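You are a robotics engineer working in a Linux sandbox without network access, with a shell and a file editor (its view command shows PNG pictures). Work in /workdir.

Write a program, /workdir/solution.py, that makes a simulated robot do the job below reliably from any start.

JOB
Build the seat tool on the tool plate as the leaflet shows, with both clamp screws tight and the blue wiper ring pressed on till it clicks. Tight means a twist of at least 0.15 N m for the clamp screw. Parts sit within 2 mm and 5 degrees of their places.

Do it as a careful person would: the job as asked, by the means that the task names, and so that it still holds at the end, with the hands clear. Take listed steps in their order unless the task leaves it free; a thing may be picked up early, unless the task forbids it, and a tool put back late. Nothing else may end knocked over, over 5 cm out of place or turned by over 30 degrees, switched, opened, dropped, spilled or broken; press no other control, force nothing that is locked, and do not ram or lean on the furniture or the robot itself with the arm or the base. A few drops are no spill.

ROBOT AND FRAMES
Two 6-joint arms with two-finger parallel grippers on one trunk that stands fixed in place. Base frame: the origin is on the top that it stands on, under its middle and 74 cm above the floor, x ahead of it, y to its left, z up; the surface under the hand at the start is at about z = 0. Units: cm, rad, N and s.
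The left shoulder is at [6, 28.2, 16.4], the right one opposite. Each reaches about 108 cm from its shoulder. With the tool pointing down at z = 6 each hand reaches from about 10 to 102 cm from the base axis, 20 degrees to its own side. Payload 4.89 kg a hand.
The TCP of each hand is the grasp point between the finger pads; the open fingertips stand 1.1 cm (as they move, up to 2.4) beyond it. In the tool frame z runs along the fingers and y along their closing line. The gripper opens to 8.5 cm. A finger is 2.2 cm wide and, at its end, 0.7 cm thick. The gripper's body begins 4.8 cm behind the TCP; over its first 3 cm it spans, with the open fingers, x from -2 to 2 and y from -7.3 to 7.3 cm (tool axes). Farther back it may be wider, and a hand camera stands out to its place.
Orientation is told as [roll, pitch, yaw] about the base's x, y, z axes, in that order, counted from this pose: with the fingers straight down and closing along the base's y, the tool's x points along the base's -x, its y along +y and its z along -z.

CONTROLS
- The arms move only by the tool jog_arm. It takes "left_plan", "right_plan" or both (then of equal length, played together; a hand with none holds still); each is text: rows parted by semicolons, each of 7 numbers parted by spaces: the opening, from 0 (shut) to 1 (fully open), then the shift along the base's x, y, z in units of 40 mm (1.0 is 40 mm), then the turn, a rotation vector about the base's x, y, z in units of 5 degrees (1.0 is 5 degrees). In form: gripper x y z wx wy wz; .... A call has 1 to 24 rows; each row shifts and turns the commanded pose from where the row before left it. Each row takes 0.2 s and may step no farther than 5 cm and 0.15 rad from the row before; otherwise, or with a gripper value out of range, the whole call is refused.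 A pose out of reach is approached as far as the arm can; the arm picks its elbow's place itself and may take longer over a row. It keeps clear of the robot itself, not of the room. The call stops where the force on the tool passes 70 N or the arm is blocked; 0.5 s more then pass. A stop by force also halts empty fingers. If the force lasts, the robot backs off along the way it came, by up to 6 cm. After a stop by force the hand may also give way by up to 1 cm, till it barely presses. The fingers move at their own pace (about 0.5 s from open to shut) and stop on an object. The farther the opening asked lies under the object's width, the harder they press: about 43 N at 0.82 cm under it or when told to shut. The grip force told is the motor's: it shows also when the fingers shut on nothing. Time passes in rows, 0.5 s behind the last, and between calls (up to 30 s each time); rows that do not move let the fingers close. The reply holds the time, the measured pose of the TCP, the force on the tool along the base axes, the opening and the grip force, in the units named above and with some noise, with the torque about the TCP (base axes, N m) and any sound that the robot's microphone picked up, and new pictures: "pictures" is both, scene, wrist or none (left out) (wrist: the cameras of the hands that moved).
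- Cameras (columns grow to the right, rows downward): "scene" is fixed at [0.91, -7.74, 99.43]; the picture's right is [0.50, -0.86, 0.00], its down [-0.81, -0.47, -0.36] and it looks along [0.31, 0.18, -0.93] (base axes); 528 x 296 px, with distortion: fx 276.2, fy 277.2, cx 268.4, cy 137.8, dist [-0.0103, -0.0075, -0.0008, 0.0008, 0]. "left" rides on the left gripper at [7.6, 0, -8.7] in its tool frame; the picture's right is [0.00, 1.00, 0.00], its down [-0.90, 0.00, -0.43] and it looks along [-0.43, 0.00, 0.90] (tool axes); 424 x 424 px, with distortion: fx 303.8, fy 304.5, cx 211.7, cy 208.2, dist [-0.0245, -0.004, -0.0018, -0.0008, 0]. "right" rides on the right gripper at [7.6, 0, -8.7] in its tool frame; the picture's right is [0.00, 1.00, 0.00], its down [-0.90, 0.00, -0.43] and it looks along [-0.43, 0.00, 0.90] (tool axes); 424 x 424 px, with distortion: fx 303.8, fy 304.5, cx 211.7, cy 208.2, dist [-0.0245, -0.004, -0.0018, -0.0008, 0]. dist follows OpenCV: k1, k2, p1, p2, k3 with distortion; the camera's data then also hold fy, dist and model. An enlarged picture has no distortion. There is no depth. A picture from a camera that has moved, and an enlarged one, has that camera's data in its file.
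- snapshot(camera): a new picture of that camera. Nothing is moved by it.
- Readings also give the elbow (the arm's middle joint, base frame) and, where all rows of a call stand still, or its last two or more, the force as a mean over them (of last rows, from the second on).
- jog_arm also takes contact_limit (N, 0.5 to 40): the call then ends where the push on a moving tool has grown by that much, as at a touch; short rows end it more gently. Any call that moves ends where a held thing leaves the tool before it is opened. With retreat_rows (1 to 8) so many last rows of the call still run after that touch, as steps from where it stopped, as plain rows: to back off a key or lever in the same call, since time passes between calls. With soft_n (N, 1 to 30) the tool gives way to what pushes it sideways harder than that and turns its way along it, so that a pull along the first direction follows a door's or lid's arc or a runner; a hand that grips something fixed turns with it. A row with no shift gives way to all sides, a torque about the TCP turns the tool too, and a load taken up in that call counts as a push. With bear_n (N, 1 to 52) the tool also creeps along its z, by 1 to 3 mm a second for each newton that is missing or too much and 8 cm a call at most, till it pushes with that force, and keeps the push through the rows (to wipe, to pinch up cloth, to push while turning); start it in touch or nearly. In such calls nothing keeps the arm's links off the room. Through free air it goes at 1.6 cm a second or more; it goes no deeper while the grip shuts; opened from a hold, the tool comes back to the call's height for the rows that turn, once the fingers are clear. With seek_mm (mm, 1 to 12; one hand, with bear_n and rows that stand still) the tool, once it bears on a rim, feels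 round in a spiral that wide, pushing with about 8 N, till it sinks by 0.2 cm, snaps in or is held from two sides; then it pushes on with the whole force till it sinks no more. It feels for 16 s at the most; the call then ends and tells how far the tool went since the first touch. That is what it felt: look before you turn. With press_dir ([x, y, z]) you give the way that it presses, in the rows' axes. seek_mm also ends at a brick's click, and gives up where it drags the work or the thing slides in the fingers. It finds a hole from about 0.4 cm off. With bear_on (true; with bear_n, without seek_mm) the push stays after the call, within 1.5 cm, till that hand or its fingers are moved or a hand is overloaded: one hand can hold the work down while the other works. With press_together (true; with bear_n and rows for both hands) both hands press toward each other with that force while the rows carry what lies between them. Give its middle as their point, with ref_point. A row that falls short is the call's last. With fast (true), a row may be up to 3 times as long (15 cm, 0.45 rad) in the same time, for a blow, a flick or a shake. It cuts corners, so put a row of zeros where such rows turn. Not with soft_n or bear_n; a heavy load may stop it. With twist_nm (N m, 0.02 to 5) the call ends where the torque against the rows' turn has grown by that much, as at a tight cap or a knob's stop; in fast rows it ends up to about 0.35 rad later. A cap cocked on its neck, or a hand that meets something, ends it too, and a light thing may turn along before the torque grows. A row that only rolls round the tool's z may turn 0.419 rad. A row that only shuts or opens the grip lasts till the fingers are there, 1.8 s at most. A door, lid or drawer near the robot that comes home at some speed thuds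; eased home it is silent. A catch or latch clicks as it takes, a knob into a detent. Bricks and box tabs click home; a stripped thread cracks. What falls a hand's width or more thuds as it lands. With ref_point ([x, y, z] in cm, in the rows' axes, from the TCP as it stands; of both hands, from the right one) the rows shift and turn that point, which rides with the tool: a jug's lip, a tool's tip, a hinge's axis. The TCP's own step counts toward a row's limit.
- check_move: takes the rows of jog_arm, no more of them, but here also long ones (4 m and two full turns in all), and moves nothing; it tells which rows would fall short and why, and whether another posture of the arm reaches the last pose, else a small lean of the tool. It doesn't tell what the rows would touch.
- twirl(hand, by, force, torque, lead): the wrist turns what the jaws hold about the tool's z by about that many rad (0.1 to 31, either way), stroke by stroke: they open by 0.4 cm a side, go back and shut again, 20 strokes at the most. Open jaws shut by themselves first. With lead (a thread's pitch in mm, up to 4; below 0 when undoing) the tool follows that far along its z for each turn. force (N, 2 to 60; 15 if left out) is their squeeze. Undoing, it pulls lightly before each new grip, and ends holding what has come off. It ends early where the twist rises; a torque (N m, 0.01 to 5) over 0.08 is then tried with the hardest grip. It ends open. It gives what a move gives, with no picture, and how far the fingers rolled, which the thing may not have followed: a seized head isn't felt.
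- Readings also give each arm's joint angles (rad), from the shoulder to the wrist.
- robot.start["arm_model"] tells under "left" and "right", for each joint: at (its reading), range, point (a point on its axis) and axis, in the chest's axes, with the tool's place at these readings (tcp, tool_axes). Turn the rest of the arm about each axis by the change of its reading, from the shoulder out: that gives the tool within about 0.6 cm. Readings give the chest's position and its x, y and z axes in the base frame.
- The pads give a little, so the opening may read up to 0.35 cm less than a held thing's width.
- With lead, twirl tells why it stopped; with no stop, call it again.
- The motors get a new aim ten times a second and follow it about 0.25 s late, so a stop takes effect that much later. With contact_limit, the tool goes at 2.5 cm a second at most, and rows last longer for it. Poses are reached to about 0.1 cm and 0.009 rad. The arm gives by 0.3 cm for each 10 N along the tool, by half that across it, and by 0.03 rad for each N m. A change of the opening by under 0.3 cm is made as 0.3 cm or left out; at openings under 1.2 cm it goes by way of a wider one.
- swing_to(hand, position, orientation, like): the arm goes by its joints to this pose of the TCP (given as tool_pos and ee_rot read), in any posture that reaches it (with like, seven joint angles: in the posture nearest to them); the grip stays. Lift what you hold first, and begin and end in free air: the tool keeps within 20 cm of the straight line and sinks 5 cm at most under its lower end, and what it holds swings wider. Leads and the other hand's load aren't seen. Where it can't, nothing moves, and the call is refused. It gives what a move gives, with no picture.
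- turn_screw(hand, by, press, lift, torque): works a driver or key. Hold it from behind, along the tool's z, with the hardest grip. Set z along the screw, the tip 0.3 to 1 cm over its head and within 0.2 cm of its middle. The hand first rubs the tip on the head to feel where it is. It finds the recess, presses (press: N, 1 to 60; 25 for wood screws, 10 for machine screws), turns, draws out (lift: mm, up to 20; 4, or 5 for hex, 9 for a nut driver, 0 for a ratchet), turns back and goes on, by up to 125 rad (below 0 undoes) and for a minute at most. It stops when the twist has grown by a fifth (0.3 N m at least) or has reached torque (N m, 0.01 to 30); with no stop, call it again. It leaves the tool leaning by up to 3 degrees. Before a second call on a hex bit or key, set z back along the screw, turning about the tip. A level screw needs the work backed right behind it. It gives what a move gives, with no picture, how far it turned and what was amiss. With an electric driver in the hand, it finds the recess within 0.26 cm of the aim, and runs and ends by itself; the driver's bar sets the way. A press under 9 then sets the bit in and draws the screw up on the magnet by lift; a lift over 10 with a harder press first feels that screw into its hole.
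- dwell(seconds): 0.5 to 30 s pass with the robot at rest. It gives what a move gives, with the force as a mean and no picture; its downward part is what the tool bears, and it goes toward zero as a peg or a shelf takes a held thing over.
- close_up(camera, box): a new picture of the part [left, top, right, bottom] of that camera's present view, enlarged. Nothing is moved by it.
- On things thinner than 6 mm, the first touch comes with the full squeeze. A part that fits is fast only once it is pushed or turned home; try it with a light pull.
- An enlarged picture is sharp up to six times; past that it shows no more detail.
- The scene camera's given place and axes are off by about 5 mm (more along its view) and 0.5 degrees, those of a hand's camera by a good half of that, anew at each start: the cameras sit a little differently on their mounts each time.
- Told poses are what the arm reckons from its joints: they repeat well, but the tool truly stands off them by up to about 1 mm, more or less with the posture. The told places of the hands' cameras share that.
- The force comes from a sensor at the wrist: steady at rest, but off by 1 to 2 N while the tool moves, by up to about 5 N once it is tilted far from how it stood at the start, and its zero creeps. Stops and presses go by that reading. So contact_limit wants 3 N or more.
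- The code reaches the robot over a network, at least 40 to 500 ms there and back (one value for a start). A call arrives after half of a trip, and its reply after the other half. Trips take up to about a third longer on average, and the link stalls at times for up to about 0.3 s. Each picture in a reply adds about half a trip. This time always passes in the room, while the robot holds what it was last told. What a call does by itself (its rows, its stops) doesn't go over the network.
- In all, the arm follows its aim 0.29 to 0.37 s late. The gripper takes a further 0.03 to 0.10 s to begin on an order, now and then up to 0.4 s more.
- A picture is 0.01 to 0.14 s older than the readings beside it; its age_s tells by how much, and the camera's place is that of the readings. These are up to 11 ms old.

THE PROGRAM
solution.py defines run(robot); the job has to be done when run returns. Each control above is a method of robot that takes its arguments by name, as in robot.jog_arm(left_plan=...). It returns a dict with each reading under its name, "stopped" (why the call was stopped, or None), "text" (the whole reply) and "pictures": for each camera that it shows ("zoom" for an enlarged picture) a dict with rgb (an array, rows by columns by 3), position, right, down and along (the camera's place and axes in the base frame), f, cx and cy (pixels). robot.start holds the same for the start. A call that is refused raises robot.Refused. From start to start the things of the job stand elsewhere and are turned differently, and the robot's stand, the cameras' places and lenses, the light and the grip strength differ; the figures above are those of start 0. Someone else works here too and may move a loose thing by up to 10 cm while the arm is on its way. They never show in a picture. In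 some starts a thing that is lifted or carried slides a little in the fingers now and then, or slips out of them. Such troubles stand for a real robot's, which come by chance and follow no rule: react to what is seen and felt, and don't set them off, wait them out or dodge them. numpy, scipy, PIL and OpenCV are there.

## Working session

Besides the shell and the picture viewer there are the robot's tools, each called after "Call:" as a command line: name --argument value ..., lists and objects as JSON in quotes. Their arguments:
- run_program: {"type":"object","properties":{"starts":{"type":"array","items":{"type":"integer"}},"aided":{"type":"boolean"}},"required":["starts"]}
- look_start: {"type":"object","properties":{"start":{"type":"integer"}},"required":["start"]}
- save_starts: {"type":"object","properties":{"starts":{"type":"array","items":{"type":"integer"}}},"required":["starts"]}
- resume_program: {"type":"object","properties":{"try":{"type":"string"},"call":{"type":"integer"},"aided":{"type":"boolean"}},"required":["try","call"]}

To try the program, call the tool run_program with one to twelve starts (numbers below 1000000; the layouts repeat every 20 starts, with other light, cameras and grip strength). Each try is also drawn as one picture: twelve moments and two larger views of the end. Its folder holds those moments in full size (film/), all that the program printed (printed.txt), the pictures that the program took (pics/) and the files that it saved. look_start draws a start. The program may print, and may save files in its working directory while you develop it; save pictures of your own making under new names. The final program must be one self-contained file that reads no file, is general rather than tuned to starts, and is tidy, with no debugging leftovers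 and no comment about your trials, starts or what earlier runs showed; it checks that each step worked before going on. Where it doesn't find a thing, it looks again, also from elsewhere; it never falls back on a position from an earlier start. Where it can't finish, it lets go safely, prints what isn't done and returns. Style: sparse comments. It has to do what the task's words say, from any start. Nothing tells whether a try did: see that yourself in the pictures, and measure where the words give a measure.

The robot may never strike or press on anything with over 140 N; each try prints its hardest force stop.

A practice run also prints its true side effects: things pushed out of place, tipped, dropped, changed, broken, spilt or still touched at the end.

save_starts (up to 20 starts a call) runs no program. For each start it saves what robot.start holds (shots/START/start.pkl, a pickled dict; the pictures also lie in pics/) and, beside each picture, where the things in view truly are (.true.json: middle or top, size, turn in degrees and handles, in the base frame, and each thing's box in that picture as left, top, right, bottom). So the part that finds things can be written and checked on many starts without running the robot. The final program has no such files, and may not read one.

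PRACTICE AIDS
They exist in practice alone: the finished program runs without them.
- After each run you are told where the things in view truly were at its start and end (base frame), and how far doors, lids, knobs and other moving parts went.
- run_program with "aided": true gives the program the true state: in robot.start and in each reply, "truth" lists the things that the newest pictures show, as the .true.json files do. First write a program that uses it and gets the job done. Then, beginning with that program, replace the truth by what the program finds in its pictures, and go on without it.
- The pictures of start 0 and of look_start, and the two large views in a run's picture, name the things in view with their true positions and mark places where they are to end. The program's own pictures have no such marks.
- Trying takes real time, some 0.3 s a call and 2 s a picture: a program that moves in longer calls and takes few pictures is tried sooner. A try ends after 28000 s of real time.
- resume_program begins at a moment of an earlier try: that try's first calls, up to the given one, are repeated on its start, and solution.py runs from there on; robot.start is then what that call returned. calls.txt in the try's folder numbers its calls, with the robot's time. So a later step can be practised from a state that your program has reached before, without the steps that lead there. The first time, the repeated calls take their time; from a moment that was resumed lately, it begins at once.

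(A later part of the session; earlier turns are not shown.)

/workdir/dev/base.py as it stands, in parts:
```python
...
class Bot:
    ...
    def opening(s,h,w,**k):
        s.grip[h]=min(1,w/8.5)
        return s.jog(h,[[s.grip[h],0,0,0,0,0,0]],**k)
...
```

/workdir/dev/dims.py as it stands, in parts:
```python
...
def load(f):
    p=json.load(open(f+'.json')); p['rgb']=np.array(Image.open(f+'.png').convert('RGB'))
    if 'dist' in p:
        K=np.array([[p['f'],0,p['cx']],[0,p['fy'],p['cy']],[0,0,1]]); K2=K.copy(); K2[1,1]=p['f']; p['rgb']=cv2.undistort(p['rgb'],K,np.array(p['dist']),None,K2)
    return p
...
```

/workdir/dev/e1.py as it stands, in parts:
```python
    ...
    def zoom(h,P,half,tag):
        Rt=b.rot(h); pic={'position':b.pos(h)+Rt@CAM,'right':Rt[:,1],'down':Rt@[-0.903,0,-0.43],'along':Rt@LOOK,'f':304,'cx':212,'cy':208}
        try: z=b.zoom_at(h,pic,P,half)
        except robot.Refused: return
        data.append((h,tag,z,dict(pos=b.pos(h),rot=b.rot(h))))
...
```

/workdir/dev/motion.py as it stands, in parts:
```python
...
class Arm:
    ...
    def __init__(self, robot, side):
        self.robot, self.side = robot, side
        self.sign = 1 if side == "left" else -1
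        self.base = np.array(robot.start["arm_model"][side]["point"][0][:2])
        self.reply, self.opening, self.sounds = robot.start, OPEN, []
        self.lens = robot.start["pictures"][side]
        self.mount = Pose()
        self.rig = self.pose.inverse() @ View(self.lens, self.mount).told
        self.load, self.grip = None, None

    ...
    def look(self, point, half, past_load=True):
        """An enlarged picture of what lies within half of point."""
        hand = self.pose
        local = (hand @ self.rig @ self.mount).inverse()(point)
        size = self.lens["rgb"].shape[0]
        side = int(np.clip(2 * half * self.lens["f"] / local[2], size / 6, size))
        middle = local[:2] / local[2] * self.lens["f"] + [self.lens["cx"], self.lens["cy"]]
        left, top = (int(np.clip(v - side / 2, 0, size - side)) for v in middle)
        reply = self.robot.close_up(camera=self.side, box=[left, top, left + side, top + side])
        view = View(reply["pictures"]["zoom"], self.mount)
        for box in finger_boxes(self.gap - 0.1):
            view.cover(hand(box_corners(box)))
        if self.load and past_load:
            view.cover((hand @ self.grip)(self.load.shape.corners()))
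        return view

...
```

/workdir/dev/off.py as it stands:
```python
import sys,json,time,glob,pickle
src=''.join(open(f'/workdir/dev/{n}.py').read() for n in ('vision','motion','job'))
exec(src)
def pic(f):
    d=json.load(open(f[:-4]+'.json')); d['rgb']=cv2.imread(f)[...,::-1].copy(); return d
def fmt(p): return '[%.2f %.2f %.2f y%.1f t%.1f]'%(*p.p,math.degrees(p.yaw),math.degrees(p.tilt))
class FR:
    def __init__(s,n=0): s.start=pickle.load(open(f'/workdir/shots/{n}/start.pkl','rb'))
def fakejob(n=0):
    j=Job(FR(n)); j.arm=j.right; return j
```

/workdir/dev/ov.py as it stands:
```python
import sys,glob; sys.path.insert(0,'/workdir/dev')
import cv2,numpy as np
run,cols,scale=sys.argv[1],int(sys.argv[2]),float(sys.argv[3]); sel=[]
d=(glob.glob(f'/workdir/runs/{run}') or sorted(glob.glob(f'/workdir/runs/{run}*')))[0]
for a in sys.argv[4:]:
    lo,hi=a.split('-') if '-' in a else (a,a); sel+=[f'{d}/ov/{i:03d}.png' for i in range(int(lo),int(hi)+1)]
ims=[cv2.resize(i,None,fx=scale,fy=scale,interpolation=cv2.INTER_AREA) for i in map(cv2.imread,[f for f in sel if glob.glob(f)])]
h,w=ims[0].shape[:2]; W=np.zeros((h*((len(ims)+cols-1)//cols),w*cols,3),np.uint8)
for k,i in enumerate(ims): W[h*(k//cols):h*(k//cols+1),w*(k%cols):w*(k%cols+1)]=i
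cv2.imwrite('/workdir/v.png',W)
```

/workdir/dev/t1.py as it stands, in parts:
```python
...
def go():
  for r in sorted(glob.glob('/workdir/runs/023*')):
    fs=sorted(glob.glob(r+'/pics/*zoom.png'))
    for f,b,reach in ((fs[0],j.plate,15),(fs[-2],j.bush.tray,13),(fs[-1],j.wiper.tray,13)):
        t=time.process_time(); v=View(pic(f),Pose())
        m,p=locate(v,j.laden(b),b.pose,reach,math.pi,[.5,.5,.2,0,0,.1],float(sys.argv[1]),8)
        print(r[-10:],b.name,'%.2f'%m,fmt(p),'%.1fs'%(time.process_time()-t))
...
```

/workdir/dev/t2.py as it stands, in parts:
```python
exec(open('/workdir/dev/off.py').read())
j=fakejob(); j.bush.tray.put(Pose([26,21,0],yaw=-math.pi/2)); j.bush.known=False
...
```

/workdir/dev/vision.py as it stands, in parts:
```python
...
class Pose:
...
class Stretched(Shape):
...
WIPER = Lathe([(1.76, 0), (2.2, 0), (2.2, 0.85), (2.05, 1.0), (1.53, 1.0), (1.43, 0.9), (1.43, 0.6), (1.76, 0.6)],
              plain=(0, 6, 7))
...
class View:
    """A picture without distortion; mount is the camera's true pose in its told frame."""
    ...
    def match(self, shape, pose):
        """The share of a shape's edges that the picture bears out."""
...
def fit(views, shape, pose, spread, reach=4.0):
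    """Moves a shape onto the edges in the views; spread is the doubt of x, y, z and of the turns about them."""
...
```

```bash
cd /workdir; cat > dev/stats.py <<'E'
import re,glob,sys,numpy as np,collections
S=collections.defaultdict(list)
for f in glob.glob(f'/workdir/runs/{sys.argv[1]}*/log.txt'):
    part=''
    for l in open(f):
        m=re.match(r'#\d+ t\d+ (install|tighten|take_over) ?(.*)',l)
        if m: part=m.group(2) or m.group(1)
        m=re.match(r'\s+ov\d+ (\w+) m ([\d.]+)',l)
        if m: S[(m.group(1),part)].append(float(m.group(2)))
for k in sorted(S):
    if len(sys.argv)<3 or k[0] in sys.argv[2:]: a=np.sort(S[k]); print(k,len(a),a[:3],np.median(a),a[-3:])
E
sed -n '/install wiper/,/not clicked/p' runs/026_start32/log.txt | cut -c1-190; python - <<'E'
import re,glob,collections
D=collections.defaultdict(list)
for f in glob.glob('/workdir/runs/026*/log.txt'):
    v=[float(m.group(1)) for m in re.finditer(r'decoy m ([\d.]+)',open(f).read())]
    for i,x in enumerate(v): D[i].append(x)
names='bush clamp s1 s2 wiper mandrel pin ring'.split()
for i in D: print(names[i//2],['seat','home'][i%2],sorted(D[i])[-4:])
E
grep -h "T#.*key" runs/026*/log.txt | awk '{print $1,$(NF-2)}' | tr '\n' ' '
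```

```text
#352 t556 install wiper ring
#352 t556 take wiper ring
    ov80 search m 0.64 [30.70 -26.19 -0.07 y-90.1 t0.0] 
    ov81 find m 0.93 [27.36 -22.29 0.51 y-90.1 t0.0] true-est [-0.06  0.09 -0.01] tilt 0
    grasp [0.00 0.00 0.00 y-27.7 t0.0]
    ov82 take m 0.90 [27.44 -22.28 0.51 y-90.1 t0.0] true-est [-0.14  0.08 -0.01] tilt 0
        T#367 blue wiper ring [ 27.3 -22.2   1.6] turn -90.00 tilt 0
      #367 t581 [27.43, -22.31, 3.65] F [-0.1, -0.1, -0.3] Mz 0.0 gap 3.27 4.0 stopped in row 9 (left hand): the held thing left the tool 
        T#369 blue wiper ring [ 27.4 -22.2   2. ] turn -90.00 tilt 1
        T#370 blue wiper ring [ 27.4 -22.2   3.2] turn -90.00 tilt 2
#370 t586 press_wiper
        T#373 blue wiper ring [ 28.2 -12.1   8.6] turn -148.00 tilt 1
    ov83 check_plate m 0.71 [27.80 -6.18 0.00 y77.6 t0.0] 
    ov84 check_grip m 0.48 [28.33 -12.01 8.36 y-85.8 t0.5] true-est [-0.13 -0.1  -0.26] tilt 1
    ov85 check_grip m 0.81 [28.29 -12.33 7.85 y-85.8 t2.5] true-est [-0.09  0.21  0.25] tilt 1
    grip [0.18 0.06 -2.87 y0.0 t2.2] [-2.07  0.85] 3.21
        T#377 blue wiper ring [27.8 -5.9  7.9] turn -149.00 tilt 2
    ov86 check_grip m 0.80 [27.81 -6.18 7.13 y-86.1 t0.1] true-est [-0.01  0.28  0.27] tilt 2
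    ov87 check_grip m 0.81 [27.81 -6.17 7.14 y-86.1 t0.3] true-est [-0.01  0.27  0.26] tilt 2
    grip [0.19 0.04 -2.86 y0.0 t2.5] [-2.27  1.01] 3.21
        T#379 blue wiper ring [27.7 -5.9  6.8] turn -149.00 tilt 2
        T#381 blue wiper ring [27.8 -5.9  6.3] turn -148.00 tilt 1
        T#382 blue wiper ring [28.5 -6.2  5.8] turn -117.00 tilt 29
      #388 t612 [27.87, -6.09, 8.98] F [-0.3, -0.6, -0.2] Mz -0.02 gap 2.75 0.0 stopped in row 2 (left hand): the held thing left the tool 
  !! #390 press_wiper the wiper ring has not clicked
#394 t618 install wiper ring
#394 t618 take wiper ring
    ov89 find m 0.31 [27.52 -22.19 0.50 y-90.1 t0.0] true-est [-0.22 -8.01  0.6 ] tilt 0
    ov90 search m 0.65 [30.72 -26.15 -0.06 y-90.1 t0.0] 
    ov91 find m 0.31 [27.54 -22.26 0.50 y-90.1 t0.0] true-est [-0.24 -7.94  0.6 ] tilt 0
    ov92 search m 0.65 [30.71 -26.18 -0.07 y-90.1 t0.0] 
    ov93 find m 0.32 [27.52 -22.11 0.49 y-90.1 t0.0] true-est [-0.22 -8.09  0.61] tilt 0
  !! #410 find the wiper ring is not to be seen
    ov94 decoy m 0.35 [27.89 -6.02 5.24 y77.6 t0.8] true-est [ 0.92 -0.08  0.06] tilt 29
#414 t647 install wiper ring
#414 t647 take wiper ring
    ov95 find m 0.30 [27.55 -22.23 0.50 y-90.1 t0.0] true-est [-0.25 -7.97  0.6 ] tilt 0
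    ov96 search m 0.65 [30.74 -26.20 -0.08 y-90.1 t0.0] 
    ov97 find m 0.31 [27.54 -22.17 0.50 y-90.1 t0.0] true-est [-0.24 -8.03  0.6 ] tilt 0
    ov98 search m 0.66 [30.72 -26.18 -0.05 y-90.1 t0.0] 
    ov99 find m 0.31 [27.58 -22.20 0.50 y-90.1 t0.0] true-est [-0.28 -8.    0.6 ] tilt 0
  !! #430 find the wiper ring is not to be seen
    ov100 decoy m 0.34 [27.89 -6.05 5.24 y77.6 t0.6] true-est [ 0.92 -0.05  0.06] tilt 29
#434 t676 install wiper ring
#434 t676 take wiper ring
    ov101 find m 0.30 [27.56 -22.23 0.50 y-90.1 t0.0] true-est [-0.26 -7.97  0.6 ] tilt 0
    ov102 search m 0.65 [30.72 -26.21 -0.07 y-90.1 t0.0] 
    ov103 find m 0.28 [27.35 -22.43 0.50 y-90.1 t0.0] true-est [-0.05 -7.77  0.6 ] tilt 0
    ov104 search m 0.65 [30.69 -26.19 -0.05 y-90.1 t0.0] 
    ov105 find m 0.32 [27.49 -22.12 0.50 y-90.1 t0.0] true-est [-0.19 -8.08  0.6 ] tilt 0
  !! #450 find the wiper ring is not to be seen
    ov106 decoy m 0.34 [28.10 -5.95 5.12 y77.6 t0.9] true-est [ 0.71 -0.16  0.18] tilt 29
#454 t707 install wiper ring
#454 t707 take wiper ring
    ov107 find m 0.29 [27.56 -22.24 0.50 y-90.1 t0.0] true-est [-0.26 -7.96  0.6 ] tilt 0
    ov108 search m 0.65 [30.72 -26.18 -0.08 y-90.1 t0.0] 
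    ov109 find m 0.29 [27.59 -22.28 0.50 y-90.1 t0.0] true-est [-0.29 -7.92  0.6 ] tilt 0
    ov110 search m 0.65 [30.70 -26.20 -0.06 y-90.1 t0.0] 
    ov111 find m 0.33 [27.50 -22.09 0.50 y-90.1 t0.0] true-est [-0.2  -8.11  0.6 ] tilt 0
  !! #470 find the wiper ring is not to be seen
    ov112 decoy m 0.35 [28.10 -5.95 5.12 y77.6 t1.1] true-est [ 0.71 -0.16  0.18] tilt 29
#474 t738 install wiper ring
#474 t738 take wiper ring
    ov113 find m 0.30 [27.55 -22.25 0.50 y-90.1 t0.0] true-est [-0.25 -7.95  0.6 ] tilt 0
    ov114 search m 0.65 [30.72 -26.17 -0.08 y-90.1 t0.0] 
    ov115 find m 0.30 [27.55 -22.24 0.50 y-90.1 t0.0] true-est [-0.25 -7.96  0.6 ] tilt 0
    ov116 search m 0.64 [30.70 -26.20 -0.05 y-90.1 t0.0] 
    ov117 find m 0.31 [27.49 -22.12 0.50 y-90.1 t0.0] true-est [-0.19 -8.08  0.6 ] tilt 0
  !! #490 find the wiper ring is not to be seen
END #490 t764 cpu 83
bush seat [0.15, 0.16, 0.16, 0.17]
bush home [0.14, 0.15, 0.15, 0.15]
clamp seat [0.17, 0.19, 0.19, 0.19]
clamp home [0.21, 0.22, 0.22, 0.23]
s1 seat [0.23, 0.23, 0.23, 0.23]
s1 home [0.48, 0.48, 0.48, 0.5]
s2 seat [0.21, 0.21, 0.24, 0.28]
s2 home [0.47, 0.48, 0.49, 0.49]
wiper seat [0.41, 0.41, 0.42, 0.43]
wiper home [0.28, 0.3, 0.3, 0.34]
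mandrel seat [0.16, 0.16, 0.16, 0.35]
mandrel home [0.25, 0.25, 0.28, 0.34]
pin seat [0.2, 0.2, 0.24, 0.34]
pin home [0.32, 0.32, 0.33, 0.35]
ring seat [0.44, 0.45, 0.46, 0.46]
ring home [0.46, 0.47, 0.47, 0.48]
T#1 -110.00 T#70 -108.00 T#1 -90.00 T#1 -90.00 T#76 -88.00 T#1 -89.00 T#75 -87.00 T#32 -87.00 T#1 -88.00 T#1 -83.00 T#77 -81.00 T#1 -88.00 T#71 -86.00 T#1 -120.00 T#70 -118.00 T#1 -86.00 T#75 -84.00 T#1 -90.00 T#72 -88.00 T#1 -90.00 T#73 -88.00 
```

```bash
cd /workdir; python dev/ov.py 026_start32 4 1 84 85 87 94; grep -h -B6 "T#.*key" runs/026_start17/log.txt | tail -8 | cut -c1-150; grep -h -A12 "press_wiper$" runs/026*/log.txt | grep "check_grip" | awk 'NR%4==3||NR%4==0{print $4,$11,$12,$13,$14}' | paste - - | head -12;  grep -h "seek\|THUD" runs/026*/log.txt | cut -c1-120
```

```text
--
    ov24 decoy m 0.16 [31.41 -3.75 3.28 y9.8 t0.2] true-est [ -3.91 -14.55  -2.78] tilt 0
#62 t98 install oval clamp
#62 t98 take oval clamp
    ov25 find m 0.81 [28.67 24.88 1.28 y-110.0 t0.0] true-est [ 0.03 -0.08  0.02] tilt 0
    grasp [0.00 0.00 0.00 y70.0 t0.0]
    ov26 take m 0.78 [28.70 24.85 1.25 y-110.0 t0.0] true-est [ 0.   -0.05  0.05] tilt 0
        T#70 yellow hex key [36.2 23.7  6.2] turn -108.00 tilt 1
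0.84 [-0.01 0.03 0.14] tilt	0.84 [-0.01 0.04 0.14] tilt
0.80 [-0.13 0.18 0.15] tilt	0.81 [-0.13 0.17 0.13] tilt
0.78 [-0.04 0.25 0.16] tilt	0.78 [-0.04 0.26 0.17] tilt
0.84 [0.03 0.18 0.14] tilt	0.84 [0.03 0.18 0.14] tilt
0.81 [0.07 0.17 0.15] tilt	0.81 [0.07 0.17 0.15] tilt
0.77 [0.02 0.08 0.23] tilt	0.77 [0.02 0.11 0.27] tilt
0.84 [-0.11 0.11 0.19] tilt	0.85 [-0.11 0.11 0.19] tilt
0.82 [-0. 0.07 0.08] tilt	0.82 [0. 0.07 0.07] tilt
0.80 [0.01 0.23 0.16] tilt	0.81 [0.01 0.24 0.18] tilt
0.80 [-0.01 0.28 0.27] tilt	0.81 [-0.01 0.27 0.26] tilt
0.83 [-0.09 0.12 0.1 ]	0.84 [-0.09 0.12 0.09] tilt
0.89 [0.02 0.11 0.13] tilt	0.89 [0.02 0.11 0.13] tilt
      #428 t616 bear_n=8 seek_mm=4 press_dir=[0, 0, -1] [32.16, 10.43, 12.52] F [-2.2, 0.8, 3.0] Mz 0.0 gap 0.68 35.1 th
```

View /workdir/v.png

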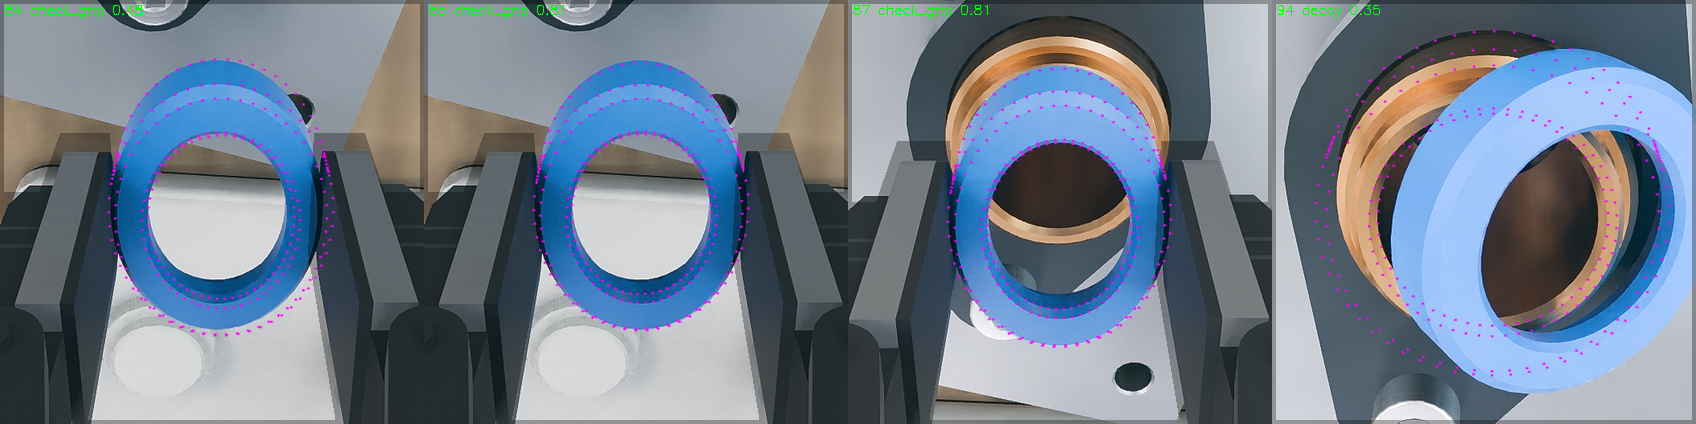

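```bash
cd /workdir/dev
cat > t3.py <<'E'
exec(open('/workdir/dev/off.py').read())
import re
am=FR().start['arm_model']['right']; print(np.round(am['point'],1).tolist(),np.round(am['axis'],2).tolist(),am['tcp'])
rows=[]
for r in sorted(glob.glob('/workdir/runs/02[56]*')):
    L=open(r+'/log.txt').read()
    if ' press_wiper' not in L: continue
    print(r[-7:],[round(float(z),2) for z in re.findall(r'grip \[\S+ \S+ (\S+)',L)[::2]]) if '026' in r else 0
    seg=L[L.index(' press_wiper'):]; c0=int(re.findall(r'#(\d+) t\d+ press_wiper',L)[0])
    st=pickle.load(open(f'{r}/st/{c0}.pkl','rb')); mount=Pose(*st['arms'][0][0])
    ms=re.findall(r'check_grip m (\S+) \[(\S+) (\S+) (\S+) y(\S+) t\S+\] true-est \[(.*?)\]',seg)[:4]; gaps=re.findall(r'grip \[.*\] (\S+)\n',seg)[:2]
    calls=[l.split() for l in open(r+'/calls.txt')]
    npic=sum(1 for c in calls if int(c[0])<=c0 and c[-1]=='close_up'); fs=sorted(glob.glob(r+'/pics/*zoom.png'))
    for k in (0,1):
        m=ms[2*k+1]; est=np.array(m[1:4],float); true=est+np.array(m[5].split(),float)
        v=View(pic(fs[npic+1+k]),mount); out=[]
        for sx,sy in ((1,4.28),(1,4.4),(.99,4.4),(1,4.5)):
            sh=Stretched(WIPER,[sx,float(gaps[k])/sy,1]); p=fit([v],sh,Pose(est,yaw=math.radians(float(m[4]))),[.3,.3,.3,.06,.06,0])
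            out+=[v.match(sh,p),*(true+[0,0,.5]-p([0,0,.5]))[1:]]
        rows.append(out)
rows=np.array(rows); print(rows.mean(0).round(3).reshape(-1,3)); print(rows.std(0).round(3).reshape(-1,3))
E
python t3.py
```

```text
[[6.0, -42.0, 0.0], [3.1, -28.5, 0.0], [3.1, -28.5, 0.0], [11.6, -40.1, 42.1], [49.9, -31.8, 42.0], [47.2, -19.4, 42.0], [57.0, -17.2, 32.0]] [[0.0, 0.0, 1.0], [-0.21, 0.98, 0.0], [0.0, 0.0, 0.0], [-0.21, 0.98, 0.0], [0.21, -0.98, 0.0], [-0.98, -0.21, -0.0], [0.0, -0.0, -1.0]] [57.03, -17.25, 17.79]
start17 [-4.88, -1.7, -4.71, -4.72, -2.72, -8.26, -6.2, -2.45]
start18 [-4.97, -1.63, -4.77, -4.59, -2.68, -8.27, -6.16, -2.54]
start19 [-5.06, -1.64, -4.72, -4.7, -2.72, -8.54, -6.57, -2.44]
start20 [-4.96, -1.66, -4.69, -4.63, -2.56, -8.26, -6.14, -2.54]
start21 [-4.99, -1.77, -4.7, -4.7, -2.69, -8.2, -6.1, -2.5]
start22 [-4.96, -1.7, -4.66, -4.67, -2.66, -8.28, -6.51, -2.45]
start26 [-5.0, -1.63, -4.71, -4.67, -2.71, -8.25, -7.41, -2.55]
start30 [-5.01, -1.69, -4.69, -4.64, -2.7, -8.21, -6.41, -2.54]
start31 [-4.97, -1.72, -4.66, -4.7, -2.81, -8.18, -6.09, -2.52]
start32 [-4.96, -1.68, -4.61, -4.67, -2.87]
start34 [-4.93, -1.73, -4.59, -4.65, -2.69, -8.21, -6.09, -2.47]
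start35 [-4.94, -1.62, -4.72, -4.68, -2.68, -8.29, -6.19, -2.5]
[[ 0.799  0.176  0.195]
 [ 0.831  0.006 -0.039]
 [ 0.831 -0.007 -0.057]
 [ 0.8   -0.144 -0.242]]
[[0.027 0.054 0.057]
 [0.034 0.055 0.058]
 [0.034 0.055 0.056]
 [0.043 0.072 0.084]]
```

```bash
cd /workdir; wc -l dev/*.py; cat dev/mk.sh
```

```text
    47 dev/base.py
   103 dev/debug.py
    40 dev/dims.py
    47 dev/e1.py
    37 dev/e10.py
    26 dev/e11.py
    33 dev/e12.py
    27 dev/e2.py
    59 dev/e3.py
    35 dev/e3lib.py
    27 dev/e4.py
    14 dev/e5.py
    30 dev/e6.py
    44 dev/e7.py
    48 dev/e8.py
    32 dev/e9.py
   472 dev/job.py
   462 dev/job_v1.py
    68 dev/meas.py
   217 dev/motion.py
    10 dev/off.py
    10 dev/ov.py
    44 dev/prof.py
     5 dev/s1.py
     4 dev/s2.py
    19 dev/sheet.py
    11 dev/stats.py
    12 dev/t1.py
     9 dev/t2.py
    21 dev/t3.py
   438 dev/vision.py
    28 dev/vt.py
  2479 total
#!/bin/sh
# usage: mk.sh [extra files]   (practice build);  mk.sh final
cd /workdir/dev
if [ "$1" = final ]; then cat vision.py motion.py job.py > ../solution.py; else cat vision.py motion.py job.py debug.py "$@" > ../solution.py; fi
python -m py_compile ../solution.py && rm -rf ../__pycache__
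```

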